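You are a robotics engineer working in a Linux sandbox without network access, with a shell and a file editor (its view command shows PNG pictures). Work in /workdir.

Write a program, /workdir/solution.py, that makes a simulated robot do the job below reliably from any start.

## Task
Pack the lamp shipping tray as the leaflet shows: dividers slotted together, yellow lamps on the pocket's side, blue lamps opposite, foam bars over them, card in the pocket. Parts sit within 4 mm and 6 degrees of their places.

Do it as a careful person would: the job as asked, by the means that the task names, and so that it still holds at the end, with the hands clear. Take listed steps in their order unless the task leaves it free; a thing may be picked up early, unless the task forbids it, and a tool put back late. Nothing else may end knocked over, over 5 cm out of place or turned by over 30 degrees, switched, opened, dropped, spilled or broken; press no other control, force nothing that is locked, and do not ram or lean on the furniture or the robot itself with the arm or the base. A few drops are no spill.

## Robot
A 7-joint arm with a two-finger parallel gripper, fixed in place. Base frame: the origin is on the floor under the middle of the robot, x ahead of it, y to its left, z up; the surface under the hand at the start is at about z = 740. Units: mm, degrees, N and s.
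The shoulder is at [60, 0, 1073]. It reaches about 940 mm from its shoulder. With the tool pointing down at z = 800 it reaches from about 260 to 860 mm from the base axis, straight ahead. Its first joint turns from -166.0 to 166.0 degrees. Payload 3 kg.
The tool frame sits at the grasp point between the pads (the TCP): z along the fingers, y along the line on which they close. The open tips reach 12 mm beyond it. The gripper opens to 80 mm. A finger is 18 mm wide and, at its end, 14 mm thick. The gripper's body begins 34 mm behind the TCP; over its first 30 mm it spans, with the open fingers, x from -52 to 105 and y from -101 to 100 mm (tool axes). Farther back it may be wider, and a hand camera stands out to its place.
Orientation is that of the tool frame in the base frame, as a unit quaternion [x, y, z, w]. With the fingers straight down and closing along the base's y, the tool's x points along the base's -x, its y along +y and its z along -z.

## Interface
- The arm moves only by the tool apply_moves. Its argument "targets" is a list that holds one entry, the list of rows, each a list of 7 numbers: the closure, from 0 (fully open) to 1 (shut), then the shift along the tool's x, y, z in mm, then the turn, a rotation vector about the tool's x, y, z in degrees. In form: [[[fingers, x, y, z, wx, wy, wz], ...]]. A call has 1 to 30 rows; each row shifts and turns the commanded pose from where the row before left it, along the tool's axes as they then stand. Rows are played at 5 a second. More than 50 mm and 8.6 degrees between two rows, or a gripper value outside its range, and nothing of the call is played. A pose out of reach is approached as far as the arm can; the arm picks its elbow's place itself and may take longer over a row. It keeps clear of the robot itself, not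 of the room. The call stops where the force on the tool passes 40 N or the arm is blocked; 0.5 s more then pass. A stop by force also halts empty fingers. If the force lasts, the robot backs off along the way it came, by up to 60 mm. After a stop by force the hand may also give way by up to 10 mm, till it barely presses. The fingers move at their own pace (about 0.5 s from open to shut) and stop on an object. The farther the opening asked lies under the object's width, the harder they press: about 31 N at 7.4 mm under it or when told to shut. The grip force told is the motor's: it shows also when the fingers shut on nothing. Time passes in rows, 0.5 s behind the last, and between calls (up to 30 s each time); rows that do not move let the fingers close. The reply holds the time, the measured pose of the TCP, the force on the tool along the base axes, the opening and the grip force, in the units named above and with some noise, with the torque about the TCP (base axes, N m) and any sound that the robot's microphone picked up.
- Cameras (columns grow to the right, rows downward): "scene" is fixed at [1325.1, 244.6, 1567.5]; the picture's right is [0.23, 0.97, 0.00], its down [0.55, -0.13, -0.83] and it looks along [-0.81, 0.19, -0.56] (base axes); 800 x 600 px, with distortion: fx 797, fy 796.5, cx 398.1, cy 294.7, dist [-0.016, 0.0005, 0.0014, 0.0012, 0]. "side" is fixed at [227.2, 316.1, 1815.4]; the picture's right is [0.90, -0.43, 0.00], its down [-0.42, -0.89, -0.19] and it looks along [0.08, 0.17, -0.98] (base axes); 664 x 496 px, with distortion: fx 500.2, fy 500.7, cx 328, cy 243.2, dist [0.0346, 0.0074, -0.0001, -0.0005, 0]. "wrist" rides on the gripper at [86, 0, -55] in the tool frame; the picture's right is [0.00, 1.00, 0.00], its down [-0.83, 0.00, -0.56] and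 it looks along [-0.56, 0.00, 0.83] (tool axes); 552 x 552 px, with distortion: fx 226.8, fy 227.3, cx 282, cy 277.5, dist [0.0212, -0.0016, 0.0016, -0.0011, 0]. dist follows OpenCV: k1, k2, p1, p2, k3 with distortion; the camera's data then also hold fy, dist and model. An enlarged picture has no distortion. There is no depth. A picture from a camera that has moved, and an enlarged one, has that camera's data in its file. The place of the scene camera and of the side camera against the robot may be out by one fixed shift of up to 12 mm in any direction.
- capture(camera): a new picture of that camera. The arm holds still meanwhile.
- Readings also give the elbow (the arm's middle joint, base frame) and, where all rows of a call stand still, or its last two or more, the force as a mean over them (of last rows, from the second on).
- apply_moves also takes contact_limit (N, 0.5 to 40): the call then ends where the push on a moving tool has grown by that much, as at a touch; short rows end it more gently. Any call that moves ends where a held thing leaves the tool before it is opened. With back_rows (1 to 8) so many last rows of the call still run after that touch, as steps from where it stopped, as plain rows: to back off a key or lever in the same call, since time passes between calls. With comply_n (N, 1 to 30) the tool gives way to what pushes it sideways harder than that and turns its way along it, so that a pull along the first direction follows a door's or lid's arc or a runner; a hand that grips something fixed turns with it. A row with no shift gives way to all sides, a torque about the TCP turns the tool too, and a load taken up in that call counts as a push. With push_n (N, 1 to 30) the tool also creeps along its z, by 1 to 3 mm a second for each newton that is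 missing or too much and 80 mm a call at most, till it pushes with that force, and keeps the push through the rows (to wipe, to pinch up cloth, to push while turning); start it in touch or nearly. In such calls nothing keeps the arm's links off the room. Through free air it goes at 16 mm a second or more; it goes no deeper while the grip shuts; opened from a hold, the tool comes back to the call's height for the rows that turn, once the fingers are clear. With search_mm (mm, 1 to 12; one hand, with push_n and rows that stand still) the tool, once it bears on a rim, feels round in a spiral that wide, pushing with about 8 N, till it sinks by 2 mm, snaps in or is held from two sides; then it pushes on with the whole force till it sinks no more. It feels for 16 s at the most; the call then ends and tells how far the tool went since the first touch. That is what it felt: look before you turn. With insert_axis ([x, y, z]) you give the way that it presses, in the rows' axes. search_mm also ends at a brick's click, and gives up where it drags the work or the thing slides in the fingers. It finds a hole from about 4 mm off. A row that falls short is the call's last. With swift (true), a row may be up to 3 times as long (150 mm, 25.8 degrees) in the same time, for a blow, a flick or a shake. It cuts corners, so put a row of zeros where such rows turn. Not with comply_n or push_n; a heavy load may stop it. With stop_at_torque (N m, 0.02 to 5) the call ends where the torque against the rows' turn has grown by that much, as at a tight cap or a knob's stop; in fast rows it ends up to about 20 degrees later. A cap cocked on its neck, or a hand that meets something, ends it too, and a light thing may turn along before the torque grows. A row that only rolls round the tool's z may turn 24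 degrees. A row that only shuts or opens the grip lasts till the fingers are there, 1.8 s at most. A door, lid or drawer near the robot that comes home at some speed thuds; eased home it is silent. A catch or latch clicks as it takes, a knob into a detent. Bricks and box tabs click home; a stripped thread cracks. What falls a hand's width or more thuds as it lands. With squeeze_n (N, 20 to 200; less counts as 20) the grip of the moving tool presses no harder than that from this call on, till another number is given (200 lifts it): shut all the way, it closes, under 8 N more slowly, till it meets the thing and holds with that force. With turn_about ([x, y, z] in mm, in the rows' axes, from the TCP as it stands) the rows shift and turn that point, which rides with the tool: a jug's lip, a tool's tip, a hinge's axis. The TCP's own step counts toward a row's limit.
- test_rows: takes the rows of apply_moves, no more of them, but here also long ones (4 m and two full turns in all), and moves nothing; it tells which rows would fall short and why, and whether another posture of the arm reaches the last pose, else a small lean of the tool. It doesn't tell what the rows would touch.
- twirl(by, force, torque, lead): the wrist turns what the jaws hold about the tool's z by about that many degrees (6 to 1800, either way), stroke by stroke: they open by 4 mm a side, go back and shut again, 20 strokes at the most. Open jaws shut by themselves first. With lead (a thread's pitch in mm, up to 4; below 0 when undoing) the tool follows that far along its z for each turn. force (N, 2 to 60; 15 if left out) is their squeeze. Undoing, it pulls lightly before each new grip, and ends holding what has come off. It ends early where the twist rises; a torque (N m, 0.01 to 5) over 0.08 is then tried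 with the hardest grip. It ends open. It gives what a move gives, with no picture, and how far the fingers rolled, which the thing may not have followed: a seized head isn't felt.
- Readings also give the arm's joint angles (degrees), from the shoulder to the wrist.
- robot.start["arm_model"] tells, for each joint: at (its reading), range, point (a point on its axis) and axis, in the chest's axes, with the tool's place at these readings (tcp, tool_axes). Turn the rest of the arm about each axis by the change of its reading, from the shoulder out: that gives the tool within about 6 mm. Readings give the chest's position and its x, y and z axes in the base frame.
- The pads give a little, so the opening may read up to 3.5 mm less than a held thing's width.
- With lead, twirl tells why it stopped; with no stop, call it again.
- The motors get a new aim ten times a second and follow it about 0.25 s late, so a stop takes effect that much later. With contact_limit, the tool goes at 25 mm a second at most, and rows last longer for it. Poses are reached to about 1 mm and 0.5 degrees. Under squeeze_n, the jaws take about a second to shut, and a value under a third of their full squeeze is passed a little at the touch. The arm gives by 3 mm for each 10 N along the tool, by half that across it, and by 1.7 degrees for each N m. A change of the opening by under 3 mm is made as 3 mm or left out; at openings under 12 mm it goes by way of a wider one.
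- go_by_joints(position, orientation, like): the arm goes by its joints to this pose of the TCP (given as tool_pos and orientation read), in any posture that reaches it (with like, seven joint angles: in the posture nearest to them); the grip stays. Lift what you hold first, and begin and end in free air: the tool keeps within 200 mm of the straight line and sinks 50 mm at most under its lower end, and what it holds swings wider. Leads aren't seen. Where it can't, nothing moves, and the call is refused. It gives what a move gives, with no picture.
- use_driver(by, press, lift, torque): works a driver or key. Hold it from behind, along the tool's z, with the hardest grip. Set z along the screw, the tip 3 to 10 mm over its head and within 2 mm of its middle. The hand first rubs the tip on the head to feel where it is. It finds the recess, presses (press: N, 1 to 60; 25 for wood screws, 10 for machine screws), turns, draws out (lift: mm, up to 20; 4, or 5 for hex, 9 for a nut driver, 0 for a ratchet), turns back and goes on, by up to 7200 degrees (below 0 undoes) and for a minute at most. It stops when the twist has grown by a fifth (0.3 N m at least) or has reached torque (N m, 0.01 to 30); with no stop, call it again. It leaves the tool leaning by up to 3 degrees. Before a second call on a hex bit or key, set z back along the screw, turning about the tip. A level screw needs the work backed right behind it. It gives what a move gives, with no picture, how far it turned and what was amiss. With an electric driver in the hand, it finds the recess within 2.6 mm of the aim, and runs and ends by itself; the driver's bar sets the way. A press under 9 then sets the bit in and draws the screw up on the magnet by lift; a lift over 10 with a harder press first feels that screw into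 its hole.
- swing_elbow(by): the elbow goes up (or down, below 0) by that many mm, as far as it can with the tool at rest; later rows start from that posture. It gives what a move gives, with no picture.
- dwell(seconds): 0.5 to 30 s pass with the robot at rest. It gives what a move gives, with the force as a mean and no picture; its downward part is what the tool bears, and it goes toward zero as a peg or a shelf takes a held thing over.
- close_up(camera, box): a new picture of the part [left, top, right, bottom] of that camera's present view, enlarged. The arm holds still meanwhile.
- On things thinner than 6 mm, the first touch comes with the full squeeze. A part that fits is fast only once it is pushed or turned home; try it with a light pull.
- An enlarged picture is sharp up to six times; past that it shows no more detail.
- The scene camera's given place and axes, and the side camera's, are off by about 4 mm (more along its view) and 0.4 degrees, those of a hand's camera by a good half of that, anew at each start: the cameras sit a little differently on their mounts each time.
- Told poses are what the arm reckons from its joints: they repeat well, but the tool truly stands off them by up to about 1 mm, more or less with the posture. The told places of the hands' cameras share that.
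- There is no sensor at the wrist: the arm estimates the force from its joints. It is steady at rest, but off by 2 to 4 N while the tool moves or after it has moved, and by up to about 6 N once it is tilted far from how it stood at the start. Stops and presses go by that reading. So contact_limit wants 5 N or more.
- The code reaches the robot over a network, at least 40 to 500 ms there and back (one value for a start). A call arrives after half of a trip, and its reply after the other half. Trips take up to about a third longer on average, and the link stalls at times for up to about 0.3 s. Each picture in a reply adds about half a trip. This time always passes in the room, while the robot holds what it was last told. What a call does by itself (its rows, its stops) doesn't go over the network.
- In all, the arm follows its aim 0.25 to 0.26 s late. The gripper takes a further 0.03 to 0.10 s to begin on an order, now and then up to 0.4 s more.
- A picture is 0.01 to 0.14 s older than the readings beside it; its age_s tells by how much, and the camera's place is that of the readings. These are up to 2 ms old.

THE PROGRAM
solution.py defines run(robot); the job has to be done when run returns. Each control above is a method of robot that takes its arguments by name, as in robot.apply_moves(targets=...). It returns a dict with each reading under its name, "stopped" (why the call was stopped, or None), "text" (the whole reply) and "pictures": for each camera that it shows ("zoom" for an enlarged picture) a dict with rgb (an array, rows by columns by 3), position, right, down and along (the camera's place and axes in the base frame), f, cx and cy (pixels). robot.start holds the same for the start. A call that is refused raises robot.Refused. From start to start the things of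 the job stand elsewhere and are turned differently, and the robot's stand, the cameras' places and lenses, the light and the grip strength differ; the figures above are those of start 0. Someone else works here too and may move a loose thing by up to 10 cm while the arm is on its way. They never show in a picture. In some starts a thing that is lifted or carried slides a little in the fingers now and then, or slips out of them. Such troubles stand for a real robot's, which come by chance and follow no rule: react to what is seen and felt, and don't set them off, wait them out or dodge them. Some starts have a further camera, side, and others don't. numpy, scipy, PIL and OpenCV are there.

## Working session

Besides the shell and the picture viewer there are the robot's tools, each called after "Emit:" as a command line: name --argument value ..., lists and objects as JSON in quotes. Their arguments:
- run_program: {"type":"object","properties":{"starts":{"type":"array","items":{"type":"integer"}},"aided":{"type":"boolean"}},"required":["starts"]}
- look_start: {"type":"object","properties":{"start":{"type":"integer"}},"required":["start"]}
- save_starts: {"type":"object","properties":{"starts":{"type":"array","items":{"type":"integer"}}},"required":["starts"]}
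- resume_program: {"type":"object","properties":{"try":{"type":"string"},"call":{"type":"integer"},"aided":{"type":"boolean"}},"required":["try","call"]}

Start 0 reads:
time_s: 0.0
tool_pos: [-125.4, 476.5, 1053.5]
orientation: [0.001, 1.0, -0.001, 0.0]
wrist_force: [0.0, 0.0, 0.0]
moment: [0.0, 0.0, 0.0]
grip_width: 80.1
grip_force: 0.1
joint angles: [54.8, -8.9, 54.9, 127.1, 8.5, 58.4, 104.9]
elbow: [4.2, 37.0, 1392.9]
chest position: [0.1, -0.1, 1072.9]
chest axes: [[1.0, -0.0004, 0.0], [0.0004, 1.0, 0.0], [0.0, 0.0, 1.0]]
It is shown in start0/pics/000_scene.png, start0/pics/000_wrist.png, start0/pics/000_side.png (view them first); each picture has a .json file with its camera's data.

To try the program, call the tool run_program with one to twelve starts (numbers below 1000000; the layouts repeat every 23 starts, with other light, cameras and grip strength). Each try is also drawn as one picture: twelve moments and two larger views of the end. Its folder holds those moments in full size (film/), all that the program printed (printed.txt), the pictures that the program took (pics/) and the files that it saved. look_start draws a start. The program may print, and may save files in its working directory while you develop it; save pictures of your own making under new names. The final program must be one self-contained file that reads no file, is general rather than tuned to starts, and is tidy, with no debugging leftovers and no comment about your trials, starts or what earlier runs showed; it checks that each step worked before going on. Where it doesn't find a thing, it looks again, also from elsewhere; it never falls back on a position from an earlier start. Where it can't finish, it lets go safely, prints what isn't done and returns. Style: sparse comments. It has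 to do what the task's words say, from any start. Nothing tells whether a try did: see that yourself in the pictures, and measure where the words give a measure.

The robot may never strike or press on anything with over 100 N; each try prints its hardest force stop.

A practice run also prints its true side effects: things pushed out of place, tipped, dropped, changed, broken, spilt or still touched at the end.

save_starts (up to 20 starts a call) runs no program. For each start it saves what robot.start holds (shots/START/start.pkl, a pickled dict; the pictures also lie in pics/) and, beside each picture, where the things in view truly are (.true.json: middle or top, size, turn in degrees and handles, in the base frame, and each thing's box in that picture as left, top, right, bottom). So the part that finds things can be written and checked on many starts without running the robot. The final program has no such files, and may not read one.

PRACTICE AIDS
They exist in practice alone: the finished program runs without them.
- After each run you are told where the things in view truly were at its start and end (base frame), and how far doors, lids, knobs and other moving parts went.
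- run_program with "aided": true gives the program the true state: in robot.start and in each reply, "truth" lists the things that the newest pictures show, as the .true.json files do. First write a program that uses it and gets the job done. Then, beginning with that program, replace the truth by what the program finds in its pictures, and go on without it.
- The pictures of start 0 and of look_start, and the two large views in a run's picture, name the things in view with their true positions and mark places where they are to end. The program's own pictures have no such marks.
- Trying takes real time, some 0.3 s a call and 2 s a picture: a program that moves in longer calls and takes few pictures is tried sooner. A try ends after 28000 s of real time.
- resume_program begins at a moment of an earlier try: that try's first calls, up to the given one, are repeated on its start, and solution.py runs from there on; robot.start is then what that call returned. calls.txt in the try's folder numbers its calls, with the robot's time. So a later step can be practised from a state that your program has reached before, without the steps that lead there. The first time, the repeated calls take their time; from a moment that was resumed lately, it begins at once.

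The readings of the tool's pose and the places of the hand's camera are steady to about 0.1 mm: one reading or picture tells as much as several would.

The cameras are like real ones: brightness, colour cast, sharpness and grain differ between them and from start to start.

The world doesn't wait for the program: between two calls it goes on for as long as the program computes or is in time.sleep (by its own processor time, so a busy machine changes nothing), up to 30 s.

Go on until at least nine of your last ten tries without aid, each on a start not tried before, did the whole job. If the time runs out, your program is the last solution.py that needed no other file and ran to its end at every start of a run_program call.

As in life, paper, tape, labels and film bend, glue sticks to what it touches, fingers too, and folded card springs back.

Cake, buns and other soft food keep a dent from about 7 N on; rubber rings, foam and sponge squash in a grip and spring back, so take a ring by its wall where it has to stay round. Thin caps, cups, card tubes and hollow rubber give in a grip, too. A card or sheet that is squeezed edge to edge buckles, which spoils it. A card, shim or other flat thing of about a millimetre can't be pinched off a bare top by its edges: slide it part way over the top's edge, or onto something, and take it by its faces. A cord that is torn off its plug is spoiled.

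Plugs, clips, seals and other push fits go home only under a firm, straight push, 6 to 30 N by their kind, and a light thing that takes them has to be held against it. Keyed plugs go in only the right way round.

```bash
cd /workdir; ls -laR . | head -50; cat start0/pics/*.json
```

```text
.:
total 16
drwxr-xr-x  4 agent agent 4096 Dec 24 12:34 .
drwxr-xr-x 22 root  root  4096 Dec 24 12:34 ..
drwxr-xr-x  2 agent agent 4096 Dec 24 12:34 pics
drwxr-xr-x  3 agent agent 4096 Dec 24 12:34 start0

./pics:
total 8
drwxr-xr-x 2 agent agent 4096 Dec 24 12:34 .
drwxr-xr-x 4 agent agent 4096 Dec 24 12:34 ..

./start0:
total 12
drwxr-xr-x 3 agent agent 4096 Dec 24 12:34 .
drwxr-xr-x 4 agent agent 4096 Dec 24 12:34 ..
drwxr-xr-x 2 agent agent 4096 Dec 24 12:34 pics

./start0/pics:
total 1688
drwxr-xr-x 2 agent agent   4096 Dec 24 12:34 .
drwxr-xr-x 3 agent agent   4096 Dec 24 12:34 ..
-rw-r--r-- 1 agent agent    273 Jan  1  1970 000_scene.json
-rw-r--r-- 1 agent agent 763764 Jan  1  1970 000_scene.png
-rw-r--r-- 1 agent agent    275 Jan  1  1970 000_side.json
-rw-r--r-- 1 agent agent 505968 Jan  1  1970 000_side.png
-rw-r--r-- 1 agent agent    275 Jan  1  1970 000_wrist.json
-rw-r--r-- 1 agent agent 433632 Jan  1  1970 000_wrist.png
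{"position": [1325.1, 244.6, 1567.5], "right": [0.2285, 0.9736, 0.0], "down": [0.5463, -0.1282, -0.8278], "along": [-0.8059, 0.1891, -0.5611], "f": 797.0, "cx": 398.1, "cy": 294.7, "fy": 796.5, "dist": [-0.016, 0.0005, 0.0014, 0.0012, 0], "model": "radial", "age_s": 0.092}{"position": [227.2, 316.1, 1815.4], "right": [0.9037, -0.4281, 0.0], "down": [-0.4201, -0.8869, -0.1922], "along": [0.0823, 0.1737, -0.9814], "f": 500.2, "cx": 328.0, "cy": 243.2, "fy": 500.7, "dist": [0.0346, 0.0074, -0.0001, -0.0005, 0], "model": "radial", "age_s": 0.049}{"position": [-210.5, 476.3, 1109.1], "right": [0.0023, 1.0, -0.0001], "down": [0.8269, -0.0019, 0.5624], "along": [0.5624, -0.0015, -0.8269], "f": 226.8, "cx": 282.0, "cy": 277.5, "fy": 227.3, "dist": [0.0212, -0.0016, 0.0016, -0.0011, 0], "model": "radial", "age_s": 0.041}
```

View /workdir/start0/pics/000_scene.png

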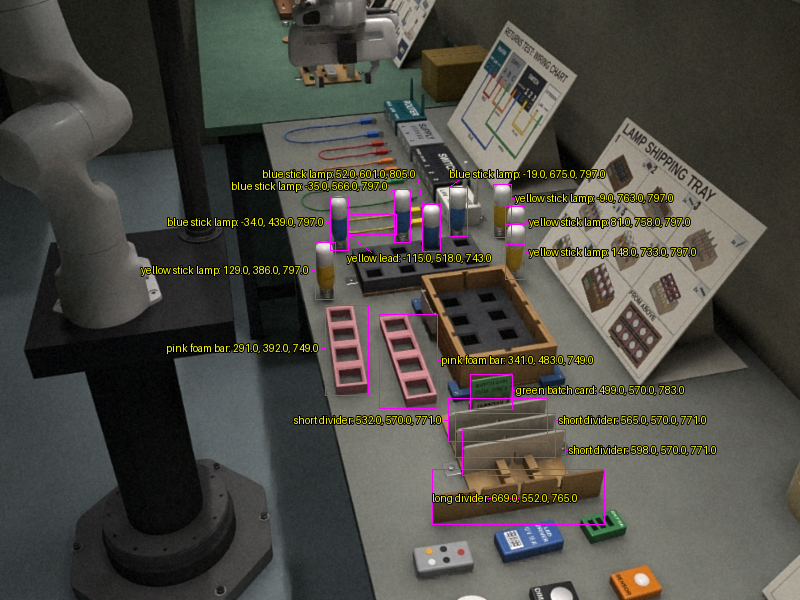

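View /workdir/start0/pics/000_wrist.png

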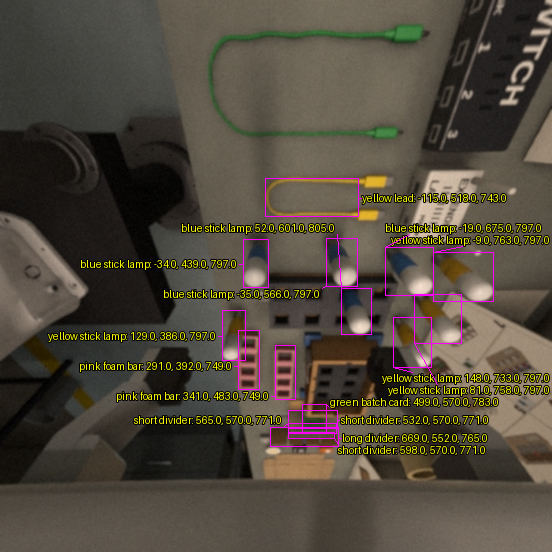

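View /workdir/start0/pics/000_side.png

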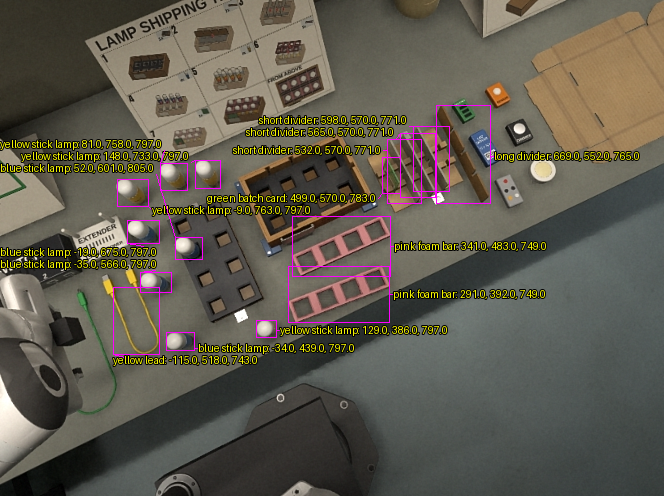

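Emit:
save_starts --starts '[0,1,2,3,4,5,6,7,8,9,10,11,12,13,14,15,16,17,18,19]'

```text
shots/0: start.pkl, pics/000_scene.true.json, pics/000_wrist.true.json, pics/000_side.true.json
shots/1: start.pkl, pics/000_scene.true.json, pics/000_wrist.true.json, pics/000_side.true.json
shots/2: start.pkl, pics/000_scene.true.json, pics/000_wrist.true.json, pics/000_side.true.json
shots/3: start.pkl, pics/000_scene.true.json, pics/000_wrist.true.json, pics/000_side.true.json
shots/4: start.pkl, pics/000_scene.true.json, pics/000_wrist.true.json, pics/000_side.true.json
shots/5: start.pkl, pics/000_scene.true.json, pics/000_wrist.true.json, pics/000_side.true.json
shots/6: start.pkl, pics/000_scene.true.json, pics/000_wrist.true.json, pics/000_side.true.json
shots/7: start.pkl, pics/000_scene.true.json, pics/000_wrist.true.json, pics/000_side.true.json
shots/8: start.pkl, pics/000_scene.true.json, pics/000_wrist.true.json, pics/000_side.true.json
shots/9: start.pkl, pics/000_scene.true.json, pics/000_wrist.true.json, pics/000_side.true.json
shots/10: start.pkl, pics/000_scene.true.json, pics/000_wrist.true.json, pics/000_side.true.json
shots/11: start.pkl, pics/000_scene.true.json, pics/000_wrist.true.json, pics/000_side.true.json
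shots/12: start.pkl, pics/000_scene.true.json, pics/000_wrist.true.json, pics/000_side.true.json
shots/13: start.pkl, pics/000_scene.true.json, pics/000_wrist.true.json, pics/000_side.true.json
shots/14: start.pkl, pics/000_scene.true.json, pics/000_wrist.true.json, pics/000_side.true.json
shots/15: start.pkl, pics/000_scene.true.json, pics/000_wrist.true.json, pics/000_side.true.json
shots/16: start.pkl, pics/000_scene.true.json, pics/000_wrist.true.json, pics/000_side.true.json
shots/17: start.pkl, pics/000_scene.true.json, pics/000_wrist.true.json, pics/000_side.true.json
shots/18: start.pkl, pics/000_scene.true.json, pics/000_wrist.true.json, pics/000_side.true.json
shots/19: start.pkl, pics/000_scene.true.json, pics/000_wrist.true.json, pics/000_side.true.json
```

```bash
cd /workdir; nproc; free -g; python3 -c "
import numpy, scipy, cv2, PIL, sys; print(sys.version, numpy.__version__, scipy.__version__, cv2.__version__, PIL.__version__)"; pip list 2>/dev/null | head -50
```

```text
2
               total        used        free      shared  buff/cache   available
Mem:               3           0           3           0           0           3
Swap:              0           0           0
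3.13.15 (main, Aug  5 2026, 12:25:43) [GCC 15.3.0] 2.3.5 1.16.1 4.12.0 12.3.0
```

```bash
cd /workdir; cat shots/0/pics/000_scene.true.json; echo; python3 -c "
import pickle
s=pickle.load(open('shots/0/start.pkl','rb'))
for k,v in s.items():
    if k=='pictures':
        for c,p in v.items(): print(c,{a:(b if a!='rgb' else b.shape) for a,b in p.items()})
    else: print(k,':',v)
"; ls shots/0/pics
```

```text
{"time_s": 0.0, "things": [{"name": "long divider", "centre": [669.0, 552.0, 765.0], "size": [227.0, 4.0, 50.0], "yaw": 88.0, "tilt": 0, "foot_top_z": [740.0, 790.0], "box": [432, 469, 604, 524]}, {"name": "short divider", "centre": [532.0, 570.0, 771.0], "size": [143.0, 4.0, 50.0], "yaw": 90.0, "tilt": 0, "foot_top_z": [746.0, 796.0], "box": [448, 398, 547, 441]}, {"name": "short divider", "centre": [565.0, 570.0, 771.0], "size": [143.0, 4.0, 50.0], "yaw": 90.0, "tilt": 0, "foot_top_z": [746.0, 796.0], "box": [455, 413, 555, 457]}, {"name": "short divider", "centre": [598.0, 570.0, 771.0], "size": [143.0, 4.0, 50.0], "yaw": 90.0, "tilt": 0, "foot_top_z": [746.0, 796.0], "box": [462, 429, 565, 475]}, {"name": "green batch card", "centre": [499.0, 570.0, 783.0], "size": [60.0, 2.0, 75.0], "yaw": 90.0, "tilt": 0, "foot_top_z": [746.0, 821.0], "box": [470, 374, 512, 409]}, {"name": "yellow stick lamp", "centre": [148.0, 733.0, 797.0], "size": [32.0, 32.0, 114.0], "yaw": -103.0, "tilt": 0, "foot_top_z": [740.0, 854.0], "box": [505, 224, 525, 279]}, {"name": "yellow stick lamp", "centre": [-9.0, 763.0, 797.0], "size": [32.0, 32.0, 114.0], "yaw": -6.0, "tilt": 0, "foot_top_z": [740.0, 854.0], "box": [493, 184, 511, 237]}, {"name": "yellow stick lamp", "centre": [129.0, 386.0, 797.0], "size": [32.0, 32.0, 114.0], "yaw": 116.0, "tilt": 0, "foot_top_z": [740.0, 854.0], "box":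 [315, 242, 335, 299]}, {"name": "yellow stick lamp", "centre": [81.0, 758.0, 797.0], "size": [32.0, 32.0, 114.0], "yaw": 162.0, "tilt": 0, "foot_top_z": [740.0, 854.0], "box": [505, 206, 525, 244]}, {"name": "pink foam bar", "centre": [291.0, 392.0, 749.0], "size": [212.0, 47.0, 18.0], "yaw": 175.0, "tilt": 0, "foot_top_z": [740.0, 758.0], "box": [325, 305, 368, 395]}, {"name": "blue stick lamp", "centre": [-35.0, 566.0, 797.0], "size": [32.0, 32.0, 114.0], "yaw": 39.0, "tilt": 0, "foot_top_z": [740.0, 854.0], "box": [394, 189, 410, 242]}, {"name": "blue stick lamp", "centre": [-19.0, 675.0, 797.0], "size": [32.0, 32.0, 114.0], "yaw": 0.0, "tilt": 0, "foot_top_z": [740.0, 854.0], "box": [449, 187, 467, 236]}, {"name": "blue stick lamp", "centre": [52.0, 601.0, 805.0], "size": [32.0, 32.0, 114.0], "yaw": 0.0, "tilt": 0, "foot_top_z": [748.0, 862.0], "box": [422, 204, 440, 251]}, {"name": "blue stick lamp", "centre": [-34.0, 439.0, 797.0], "size": [32.0, 32.0, 114.0], "yaw": -53.0, "tilt": 0, "foot_top_z": [740.0, 854.0], "box": [330, 197, 348, 250]}, {"name": "pink foam bar", "centre": [341.0, 483.0, 749.0], "size": [212.0, 47.0, 18.0], "yaw": -1.0, "tilt": 0, "foot_top_z": [740.0, 758.0], "box": [379, 314, 437, 408]}, {"name": "yellow lead", "centre": [-115.0, 518.0, 743.0], "corners": [[-131.0, 460.0, 742.0], [-94.0, 462.0, 742.0], [-90.0, 592.0, 746.0], [-140.0, 592.0, 746.0]], "top_z": 746.0, "box": [347, 214, 396, 234]}]}
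stopped : None
text : time_s: 0.0
tool_pos: [-125.4, 476.5, 1053.5]
orientation: [0.001, 1.0, -0.001, 0.0]
wrist_force: [0.0, 0.0, 0.0]
moment: [0.0, 0.0, 0.0]
grip_width: 80.1
grip_force: 0.1
joint angles: [54.8, -8.9, 54.9, 127.1, 8.5, 58.4, 104.9]
elbow: [4.2, 37.0, 1392.9]
chest position: [0.1, -0.1, 1072.9]
chest axes: [[1.0, -0.0004, 0.0], [0.0004, 1.0, 0.0], [0.0, 0.0, 1.0]]
time_s : 0.0
tool_pos : [-125.4, 476.5, 1053.5]
orientation : [0.001, 1.0, -0.001, 0.0]
wrist_force : [0.0, 0.0, 0.0]
moment : [0.0, 0.0, 0.0]
grip_width : 80.1
grip_force : 0.1
joint angles : [54.8, -8.9, 54.9, 127.1, 8.5, 58.4, 104.9]
elbow : [4.2, 37.0, 1392.9]
chest position : [0.1, -0.1, 1072.9]
chest axes : [[1.0, -0.0004, 0.0], [0.0004, 1.0, 0.0], [0.0, 0.0, 1.0]]
scene {'position': array([1325.1,  244.6, 1567.5]), 'right': array([0.2285, 0.9736, 0.    ]), 'down': array([ 0.5463, -0.1282, -0.8278]), 'along': array([-0.8059,  0.1891, -0.5611]), 'f': 797.0, 'cx': 398.1, 'cy': 294.7, 'fy': 796.5, 'dist': array([-0.016 ,  0.0005,  0.0014,  0.0012,  0.    ]), 'model': 'radial', 'age_s': 0.092, 'rgb': (600, 800, 3)}
wrist {'position': array([-210.5,  476.3, 1109.1]), 'right': array([ 2.3e-03,  1.0e+00, -1.0e-04]), 'down': array([ 0.8269, -0.0019,  0.5624]), 'along': array([ 0.5624, -0.0015, -0.8269]), 'f': 226.8, 'cx': 282.0, 'cy': 277.5, 'fy': 227.3, 'dist': array([ 0.0212, -0.0016,  0.0016, -0.0011,  0.    ]), 'model': 'radial', 'age_s': 0.041, 'rgb': (552, 552, 3)}
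side {'position': array([ 227.2,  316.1, 1815.4]), 'right': array([ 0.9037, -0.4281,  0.    ]), 'down': array([-0.4201, -0.8869, -0.1922]), 'along': array([ 0.0823,  0.1737, -0.9814]), 'f': 500.2, 'cx': 328.0, 'cy': 243.2, 'fy': 500.7, 'dist': array([ 0.0346,  0.0074, -0.0001, -0.0005,  0.    ]), 'model': 'radial', 'age_s': 0.049, 'rgb': (496, 664, 3)}
arm_model : {'at': [54.82, -8.89, 54.86, 127.06, 8.53, 58.44, 104.91], 'range': [[-164.0, 164.0], [-99.0, 99.0], [-164.0, 164.0], [6.0, 174.0], [-164.0, 164.0], [-33.0, 179.0], [-209.0, 119.0]], 'point': [[60.0, 0.0, 0.0], [60.0, 0.0, 0.0], [31.9, -39.9, 312.2], [3.8, 37.3, 319.5], [-102.9, 391.6, 187.6], [-102.9, 391.6, 187.6], [-125.4, 476.5, 80.5]], 'axis': [[0.0, 0.0, 1.0], [-0.8174, 0.5761, 0.0], [-0.089, -0.1263, 0.988], [-0.9359, -0.3287, -0.1263], [-0.2183, 0.823, -0.5244], [-0.9666, -0.2564, -0.0001], [0.0003, -0.0011, -1.0]], 'slides': [False, False, False, False, False, False, False], 'tcp': [-125.4, 476.4, -19.5], 'tool_axes': [[-1.0, 0.0009, -0.0003], [0.0009, 1.0, -0.0011], [0.0003, -0.0011, -1.0]]}
000_scene.json
000_scene.png
000_scene.true.json
000_side.json
000_side.png
000_side.true.json
000_wrist.json
000_wrist.png
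000_wrist.true.json
```

Emit:
save_starts --starts '[20,21,22,23,24,25,26,27,28,29,30,31,32,33,34,35,36,37,38,39]'

```text
shots/20: start.pkl, pics/000_scene.true.json, pics/000_wrist.true.json, pics/000_side.true.json
shots/21: start.pkl, pics/000_scene.true.json, pics/000_wrist.true.json, pics/000_side.true.json
shots/22: start.pkl, pics/000_scene.true.json, pics/000_wrist.true.json, pics/000_side.true.json
shots/23: start.pkl, pics/000_scene.true.json, pics/000_wrist.true.json, pics/000_side.true.json
shots/24: start.pkl, pics/000_scene.true.json, pics/000_wrist.true.json, pics/000_side.true.json
shots/25: start.pkl, pics/000_scene.true.json, pics/000_wrist.true.json, pics/000_side.true.json
shots/26: start.pkl, pics/000_scene.true.json, pics/000_wrist.true.json, pics/000_side.true.json
shots/27: start.pkl, pics/000_scene.true.json, pics/000_wrist.true.json, pics/000_side.true.json
shots/28: start.pkl, pics/000_scene.true.json, pics/000_wrist.true.json, pics/000_side.true.json
shots/29: start.pkl, pics/000_scene.true.json, pics/000_wrist.true.json, pics/000_side.true.json
shots/30: start.pkl, pics/000_scene.true.json, pics/000_wrist.true.json, pics/000_side.true.json
shots/31: start.pkl, pics/000_scene.true.json, pics/000_wrist.true.json, pics/000_side.true.json
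shots/32: start.pkl, pics/000_scene.true.json, pics/000_wrist.true.json, pics/000_side.true.json
shots/33: start.pkl, pics/000_scene.true.json, pics/000_wrist.true.json, pics/000_side.true.json
shots/34: start.pkl, pics/000_scene.true.json, pics/000_wrist.true.json, pics/000_side.true.json
shots/35: start.pkl, pics/000_scene.true.json, pics/000_wrist.true.json, pics/000_side.true.json
shots/36: start.pkl, pics/000_scene.true.json, pics/000_wrist.true.json, pics/000_side.true.json
shots/37: start.pkl, pics/000_scene.true.json, pics/000_wrist.true.json, pics/000_side.true.json
shots/38: start.pkl, pics/000_scene.true.json, pics/000_wrist.true.json, pics/000_side.true.json
shots/39: start.pkl, pics/000_scene.true.json, pics/000_wrist.true.json, pics/000_side.true.json
```

```bash
cd /workdir; mkdir -p dev v; cat > dev/mont.py <<'E'
import pickle,sys,numpy as np,cv2
from PIL import Image
def mont(ims,cols,sc=1.0):
    ims=[cv2.resize(i,None,fx=sc,fy=sc,interpolation=cv2.INTER_AREA if sc<1 else cv2.INTER_CUBIC) for i in ims]
    h=max(i.shape[0] for i in ims);w=max(i.shape[1] for i in ims)
    rows=(len(ims)+cols-1)//cols
    o=np.zeros((rows*h,cols*w,3),np.uint8)
    for k,i in enumerate(ims):
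        o[k//cols*h:k//cols*h+i.shape[0],k%cols*w:k%cols*w+i.shape[1]]=i
    return o
if __name__=='__main__':
    for g in range(4):
        ims=[]
        for s in range(g*6,g*6+6):
            st=pickle.load(open(f'shots/{s}/start.pkl','rb'))
            im=st['pictures']['scene']['rgb'].copy()
            cv2.putText(im,str(s),(10,40),0,1.2,(255,255,0),2)
            ims.append(im)
        Image.fromarray(mont(ims,3,0.8)).save(f'v/scene{g}.png')
    for s in range(40):
        st=pickle.load(open(f'shots/{s}/start.pkl','rb'))
        print(s,st['tool_pos'],st['orientation'],st['chest position'],st['joint angles'],{c:(p['position'].tolist(),p['rgb'].shape[:2],p['f']) for c,p in st['pictures'].items() if c!='wrist'}, st['pictures']['wrist']['f'],st['pictures']['wrist']['rgb'].shape)
E
python3 dev/mont.py
```

```text
0 [-125.4, 476.5, 1053.5] [0.001, 1.0, -0.001, 0.0] [0.1, -0.1, 1072.9] [54.8, -8.9, 54.9, 127.1, 8.5, 58.4, 104.9] {'scene': ([1325.1, 244.6, 1567.5], (600, 800), 797.0), 'side': ([227.2, 316.1, 1815.4], (496, 664), 500.2)} 226.8 (552, 552, 3)
1 [414.9, 251.0, 1047.1] [0.0, 1.0, -0.001, 0.0] [0.1, 0.1, 1072.9] [33.5, -17.8, 1.7, 141.6, 0.6, 56.3, 34.8] {'scene': ([55.8, 797.1, 1609.9], (600, 800), 574.1), 'side': ([866.8, -286.9, 1880.0], (496, 664), 603.5)} 226.8 (552, 552, 3)
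2 [-68.1, 480.4, 1067.2] [0.0, 1.0, 0.001, 0.0] [0.1, -0.0, 1073.0] [54.7, -12.5, 48.0, 128.5, 10.7, 60.3, 96.7] {'scene': ([-258.5, 707.9, 1591.9], (600, 800), 599.1), 'side': ([133.5, 193.7, 1802.5], (496, 664), 524.4)} 226.8 (552, 552, 3)
3 [384.6, -353.1, 1038.9] [0.001, 1.0, 0.0, 0.0] [-0.0, 0.1, 1072.9] [-45.1, -9.5, -2.3, 134.4, -0.5, 55.1, -47.0] {'scene': ([427.7, -540.8, 1590.2], (600, 800), 567.1), 'side': ([333.4, 58.8, 1796.6], (496, 664), 538.1)} 226.8 (552, 552, 3)
4 [403.9, 346.4, 1025.4] [0.0, 1.0, 0.0, 0.0] [0.1, 0.0, 1073.2] [45.1, -7.0, 0.0, 133.8, 0.0, 53.1, 45.2] {'scene': ([229.3, 905.7, 1608.0], (600, 800), 532.6), 'side': ([68.8, 64.6, 2072.2], (496, 664), 665.4)} 226.8 (552, 552, 3)
5 [396.7, 246.9, 1056.1] [-0.001, 1.0, -0.001, 0.0] [0.0, 0.1, 1073.0] [35.7, -21.6, 0.5, 143.7, 0.2, 58.0, 36.0] {'scene': ([-761.4, 443.4, 1624.5], (600, 800), 797.0), 'side': ([-33.4, 565.5, 1763.7], (496, 664), 471.0)} 226.8 (552, 552, 3)
6 [282.9, 431.1, 1046.7] [0.001, 1.0, 0.0, 0.0] [-0.0, -0.0, 1073.0] [62.4, -9.0, 0.3, 132.7, 0.0, 56.4, 62.7] {'scene': ([1008.2, 407.2, 1391.5], (600, 800), 659.5), 'side': ([448.7, 749.8, 2104.4], (496, 664), 595.5)} 226.8 (552, 552, 3)
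7 [115.4, 440.0, 1080.2] [0.002, 1.0, 0.0, -0.002] [-0.1, -0.1, 1073.0] [74.9, -18.4, 7.4, 136.9, 2.9, 61.5, 80.7] {'scene': ([617.5, -120.1, 1603.2], (600, 800), 591.5), 'side': ([248.9, 375.0, 1784.6], (496, 664), 542.7)} 226.8 (552, 552, 3)
8 [171.6, 423.0, 1023.0] [0.0, 1.0, 0.0, 0.0] [-0.2, 0.1, 1073.0] [75.1, -15.5, 0.1, 143.2, 0.0, 52.3, 75.2] {'scene': ([763.1, -346.5, 1408.0], (600, 800), 635.2), 'side': ([405.3, 248.4, 1810.6], (496, 664), 497.8)} 226.8 (552, 552, 3)
9 [438.6, 207.5, 1047.8] [0.0, 1.0, 0.0, 0.0] [0.0, 0.0, 1073.0] [27.2, -18.5, 1.5, 142.1, 0.6, 56.4, 28.3] {'scene': ([-219.0, 561.1, 1428.5], (600, 800), 687.1), 'side': ([282.9, 375.1, 1775.8], (496, 664), 496.9)} 226.8 (552, 552, 3)
10 [468.7, 109.7, 1015.4] [0.0, 1.0, 0.0, 0.0] [-0.1, -0.1, 1073.1] [14.7, -17.4, 0.3, 146.3, 0.1, 51.1, 14.9] {'scene': ([-130.2, 678.7, 1586.8], (600, 800), 595.0), 'side': ([411.7, 252.1, 1811.1], (496, 664), 424.1)} 226.8 (552, 552, 3)
11 [440.6, 226.7, 1101.9] [-0.001, 1.0, 0.0, 0.0] [-0.0, 0.0, 1073.0] [30.4, -19.5, 0.3, 134.8, 0.1, 64.7, 30.6] {'scene': ([410.2, 723.8, 1460.4], (600, 800), 658.2), 'side': ([489.9, 29.4, 1814.6], (496, 664), 506.7)} 226.8 (552, 552, 3)
12 [60.2, 382.0, 1071.0] [0.001, 1.0, 0.001, -0.001] [-0.0, 0.1, 1073.0] [71.6, -30.7, 17.0, 147.8, 9.8, 62.1, 81.8] {'scene': ([331.8, -328.2, 1447.9], (600, 800), 708.9), 'side': ([255.2, 257.2, 1819.7], (496, 664), 476.0)} 226.8 (552, 552, 3)
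13 [388.8, 282.3, 999.4] [0.0, 1.0, 0.0, 0.0] [-0.2, -0.1, 1073.1] [40.4, -14.0, 0.3, 145.6, 0.1, 48.4, 40.6] {'scene': ([-399.8, 468.2, 1401.9], (600, 800), 673.0), 'side': ([307.0, -152.4, 2098.0], (496, 664), 665.4)} 226.8 (552, 552, 3)
14 [380.5, 301.4, 995.7] [0.001, 1.0, 0.0, 0.0] [0.1, -0.0, 1072.9] [42.1, -12.5, 1.2, 144.7, 0.4, 47.8, 43.0] {'scene': ([35.3, -503.2, 1382.1], (600, 800), 700.4), 'side': ([383.2, -13.8, 1798.8], (496, 664), 518.2)} 226.8 (552, 552, 3)
15 [62.9, 392.3, 1036.4] [0.001, 1.0, 0.0, 0.0] [0.1, 0.0, 1073.0] [69.6, -26.4, 19.5, 149.5, 10.3, 56.0, 81.4] {'scene': ([479.0, -160.8, 1659.1], (600, 800), 634.7), 'side': ([121.5, 306.1, 1795.7], (496, 664), 487.7)} 226.8 (552, 552, 3)
16 [390.1, 288.7, 997.7] [0.0, 1.0, 0.0, 0.0] [0.1, 0.1, 1073.0] [40.3, -13.0, 0.9, 144.9, 0.3, 48.1, 41.0] {'scene': ([-295.4, 552.0, 1487.3], (600, 800), 704.0), 'side': ([119.3, 144.6, 2110.4], (496, 664), 665.4)} 226.8 (552, 552, 3)
17 [490.3, 55.3, 1038.5] [0.0, 1.0, 0.0, 0.0] [-0.1, -0.2, 1073.1] [7.3, -17.4, 0.0, 142.5, 0.0, 54.8, 7.4] {'scene': ([133.4, -590.8, 1412.7], (600, 800), 633.5), 'side': ([459.8, 13.3, 1836.0], (496, 664), 524.8)} 226.8 (552, 552, 3)
18 [401.0, 88.1, 1090.8] [0.0, 1.0, 0.0, 0.0] [-0.0, 0.0, 1073.1] [13.5, -36.3, 0.9, 150.0, 0.6, 66.3, 14.0] {'scene': ([-271.0, 705.2, 1446.4], (600, 800), 634.7), 'side': ([254.7, 423.4, 1791.8], (496, 664), 584.8)} 226.8 (552, 552, 3)
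19 [338.6, 342.2, 1073.9] [0.001, 1.0, 0.0, 0.0] [-0.1, -0.1, 1073.0] [56.8, -18.4, -5.6, 138.0, -2.0, 60.4, 52.5] {'scene': ([785.0, -246.8, 1422.4], (600, 800), 622.4), 'side': ([-20.5, 479.5, 2104.3], (496, 664), 665.4)} 226.8 (552, 552, 3)
20 [268.9, 376.2, 1054.2] [-0.001, 1.0, 0.0, 0.0] [0.0, 0.0, 1073.1] [60.1, -19.2, 0.8, 141.8, 0.3, 57.4, 60.7] {'scene': ([791.4, -472.3, 1697.7], (600, 800), 797.0), 'side': ([199.4, 243.4, 2166.4], (496, 664), 665.4)} 226.8 (552, 552, 3)
21 [190.8, 420.0, 1006.4] [0.001, 1.0, -0.001, 0.0] [-0.0, -0.0, 1073.1] [72.2, -13.5, 0.5, 143.9, 0.2, 49.7, 72.7] {'scene': ([505.1, -204.1, 1580.5], (600, 800), 592.3), 'side': ([242.5, 35.6, 2074.4], (496, 664), 665.4)} 226.8 (552, 552, 3)
22 [210.9, 460.4, 1087.4] [0.0, 1.0, 0.0, 0.0] [-0.0, 0.1, 1073.0] [71.5, -11.5, 0.3, 129.1, 0.1, 62.4, 71.8] {'scene': ([626.0, -701.3, 2197.0], (600, 800), 797.0), 'side': ([557.1, -4.1, 1737.7], (496, 664), 473.6)} 226.8 (552, 552, 3)
23 [512.6, 174.9, 1040.0] [0.0, 1.0, 0.0, 0.001] [-0.0, -0.1, 1073.1] [21.1, -8.6, 0.1, 133.3, 0.0, 55.2, 21.1] {'scene': ([935.2, 170.2, 1485.8], (600, 800), 591.0), 'side': ([75.1, 337.6, 1780.4], (496, 664), 508.6)} 226.8 (552, 552, 3)
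24 [147.5, 469.8, 1003.2] [0.0, 1.0, 0.0, 0.0] [-0.1, 0.0, 1073.0] [79.3, -6.9, 0.2, 137.3, 0.0, 49.6, 79.4] {'scene': ([665.9, -191.8, 1579.2], (600, 800), 522.6), 'side': ([260.0, 407.1, 2154.8], (496, 664), 640.7)} 226.8 (552, 552, 3)
25 [246.1, 421.8, 1061.8] [-0.001, 1.0, 0.002, -0.001] [0.1, 0.0, 1073.0] [65.5, -14.2, 0.6, 135.8, 0.4, 58.3, 65.8] {'scene': ([583.3, -574.0, 1668.2], (600, 800), 797.0), 'side': ([245.4, 577.2, 1821.2], (496, 664), 423.8)} 226.8 (552, 552, 3)
26 [491.0, -81.1, 1068.4] [0.002, 1.0, 0.0, -0.001] [-0.0, 0.0, 1073.0] [-8.7, -18.5, -1.9, 138.9, -0.7, 59.7, -10.0] {'scene': ([244.5, 516.7, 1652.2], (600, 800), 616.2), 'side': ([700.5, -39.8, 2180.0], (496, 664), 657.0)} 226.8 (552, 552, 3)
27 [153.8, 359.9, 1099.9] [0.0, 1.0, 0.0, 0.0] [0.0, -0.0, 1073.1] [74.5, -32.7, 0.7, 146.1, 0.5, 66.6, 75.0] {'scene': ([930.7, -223.4, 1417.0], (600, 800), 608.9), 'side': ([419.7, 221.4, 1813.6], (496, 664), 439.7)} 226.8 (552, 552, 3)
28 [101.6, 427.8, 1049.5] [0.0, 1.0, 0.0, 0.0] [-0.0, 0.0, 1073.0] [72.7, -19.3, 11.3, 142.2, 4.4, 56.7, 80.9] {'scene': ([382.1, -224.5, 1560.8], (600, 800), 610.1), 'side': ([76.2, 117.5, 2130.7], (496, 664), 665.4)} 226.8 (552, 552, 3)
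29 [47.7, 439.9, 1016.2] [0.001, 1.0, 0.0, 0.0] [-0.0, 0.0, 1073.0] [61.2, -16.6, 30.0, 143.0, 10.5, 51.9, 83.7] {'scene': ([921.8, 118.0, 1380.9], (600, 800), 648.5), 'side': ([429.7, 346.1, 1771.6], (496, 664), 463.7)} 226.8 (552, 552, 3)
30 [400.1, 93.6, 1096.3] [0.0, 1.0, 0.0, 0.0] [-0.0, -0.1, 1073.3] [14.4, -36.4, 0.9, 149.3, 0.6, 67.1, 14.9] {'scene': ([-153.2, 499.6, 1557.4], (600, 800), 638.6), 'side': ([274.8, 248.1, 2134.7], (496, 664), 665.4)} 226.8 (552, 552, 3)
31 [381.5, 409.7, 1058.2] [0.0, 1.0, 0.0, 0.0] [0.1, 0.3, 1073.1] [51.4, -3.8, 0.5, 125.0, 0.0, 58.8, 51.9] {'scene': ([-283.9, 504.7, 1369.2], (600, 800), 706.5), 'side': ([541.8, 408.4, 1812.2], (496, 664), 456.0)} 226.8 (552, 552, 3)
32 [399.7, 342.8, 1063.7] [0.0, 1.0, 0.0, 0.001] [-0.1, -0.0, 1073.0] [45.2, -10.6, 0.1, 131.8, 0.0, 58.7, 45.3] {'scene': ([-422.2, 358.0, 1764.2], (600, 800), 797.0), 'side': ([420.4, 250.9, 1785.2], (496, 664), 468.6)} 226.8 (552, 552, 3)
33 [505.1, 57.2, 1006.2] [0.0, 1.0, 0.0, 0.0] [-0.0, 0.2, 1073.0] [7.3, -12.0, 0.0, 142.5, 0.0, 49.5, 7.3] {'scene': ([-763.9, 799.5, 2010.8], (600, 800), 797.0), 'side': ([166.6, 488.4, 1785.9], (496, 664), 420.3)} 226.8 (552, 552, 3)
34 [424.6, 183.3, 1093.6] [0.0, 1.0, 0.0, 0.0] [0.1, 0.1, 1073.1] [25.0, -25.5, 1.5, 141.3, 0.7, 64.2, 26.1] {'scene': ([-1.7, -571.2, 1810.4], (600, 800), 797.0), 'side': ([528.1, 109.3, 1817.2], (496, 664), 562.8)} 226.8 (552, 552, 3)
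35 [175.5, 528.2, 1011.1] [0.0, 1.0, 0.001, 0.001] [-0.1, 0.0, 1073.0] [76.9, 2.6, 0.8, 124.7, -0.1, 52.6, 77.8] {'scene': ([690.4, -239.1, 1405.5], (600, 800), 631.4), 'side': ([18.1, 421.4, 1793.8], (496, 664), 550.7)} 226.8 (552, 552, 3)
36 [443.2, -45.9, 1098.3] [0.0, 1.0, 0.0, 0.0] [0.1, -0.0, 1073.1] [-5.1, -29.9, -1.5, 144.1, -0.8, 65.7, -6.1] {'scene': ([-358.1, 651.4, 1373.3], (600, 800), 708.5), 'side': ([56.3, 348.1, 1786.7], (496, 664), 565.8)} 226.8 (552, 552, 3)
37 [464.6, -41.2, 1045.4] [-0.001, 1.0, 0.0, 0.0] [0.1, 0.1, 1073.2] [-4.5, -22.9, -1.3, 146.5, -0.5, 56.4, -5.5] {'scene': ([102.9, 680.9, 1349.7], (600, 800), 745.4), 'side': ([473.2, 369.2, 1755.1], (496, 664), 444.3)} 226.8 (552, 552, 3)
38 [334.9, 350.3, 1101.1] [0.002, 1.0, -0.003, -0.004] [0.0, 0.1, 1073.0] [51.2, -18.7, 0.5, 134.1, 0.3, 65.1, 51.8] {'scene': ([560.8, -410.5, 1362.9], (600, 800), 645.6), 'side': ([-39.8, 131.0, 2093.3], (496, 664), 645.4)} 226.8 (552, 552, 3)
39 [441.1, 174.8, 1041.4] [-0.002, 1.0, -0.001, 0.001] [0.1, 0.1, 1073.0] [24.0, -20.3, 0.6, 144.8, 0.1, 55.3, 24.4] {'scene': ([-554.8, 875.3, 1571.9], (600, 800), 797.0), 'side': ([154.2, 407.6, 1777.8], (496, 664), 407.1)} 226.8 (552, 552, 3)
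```

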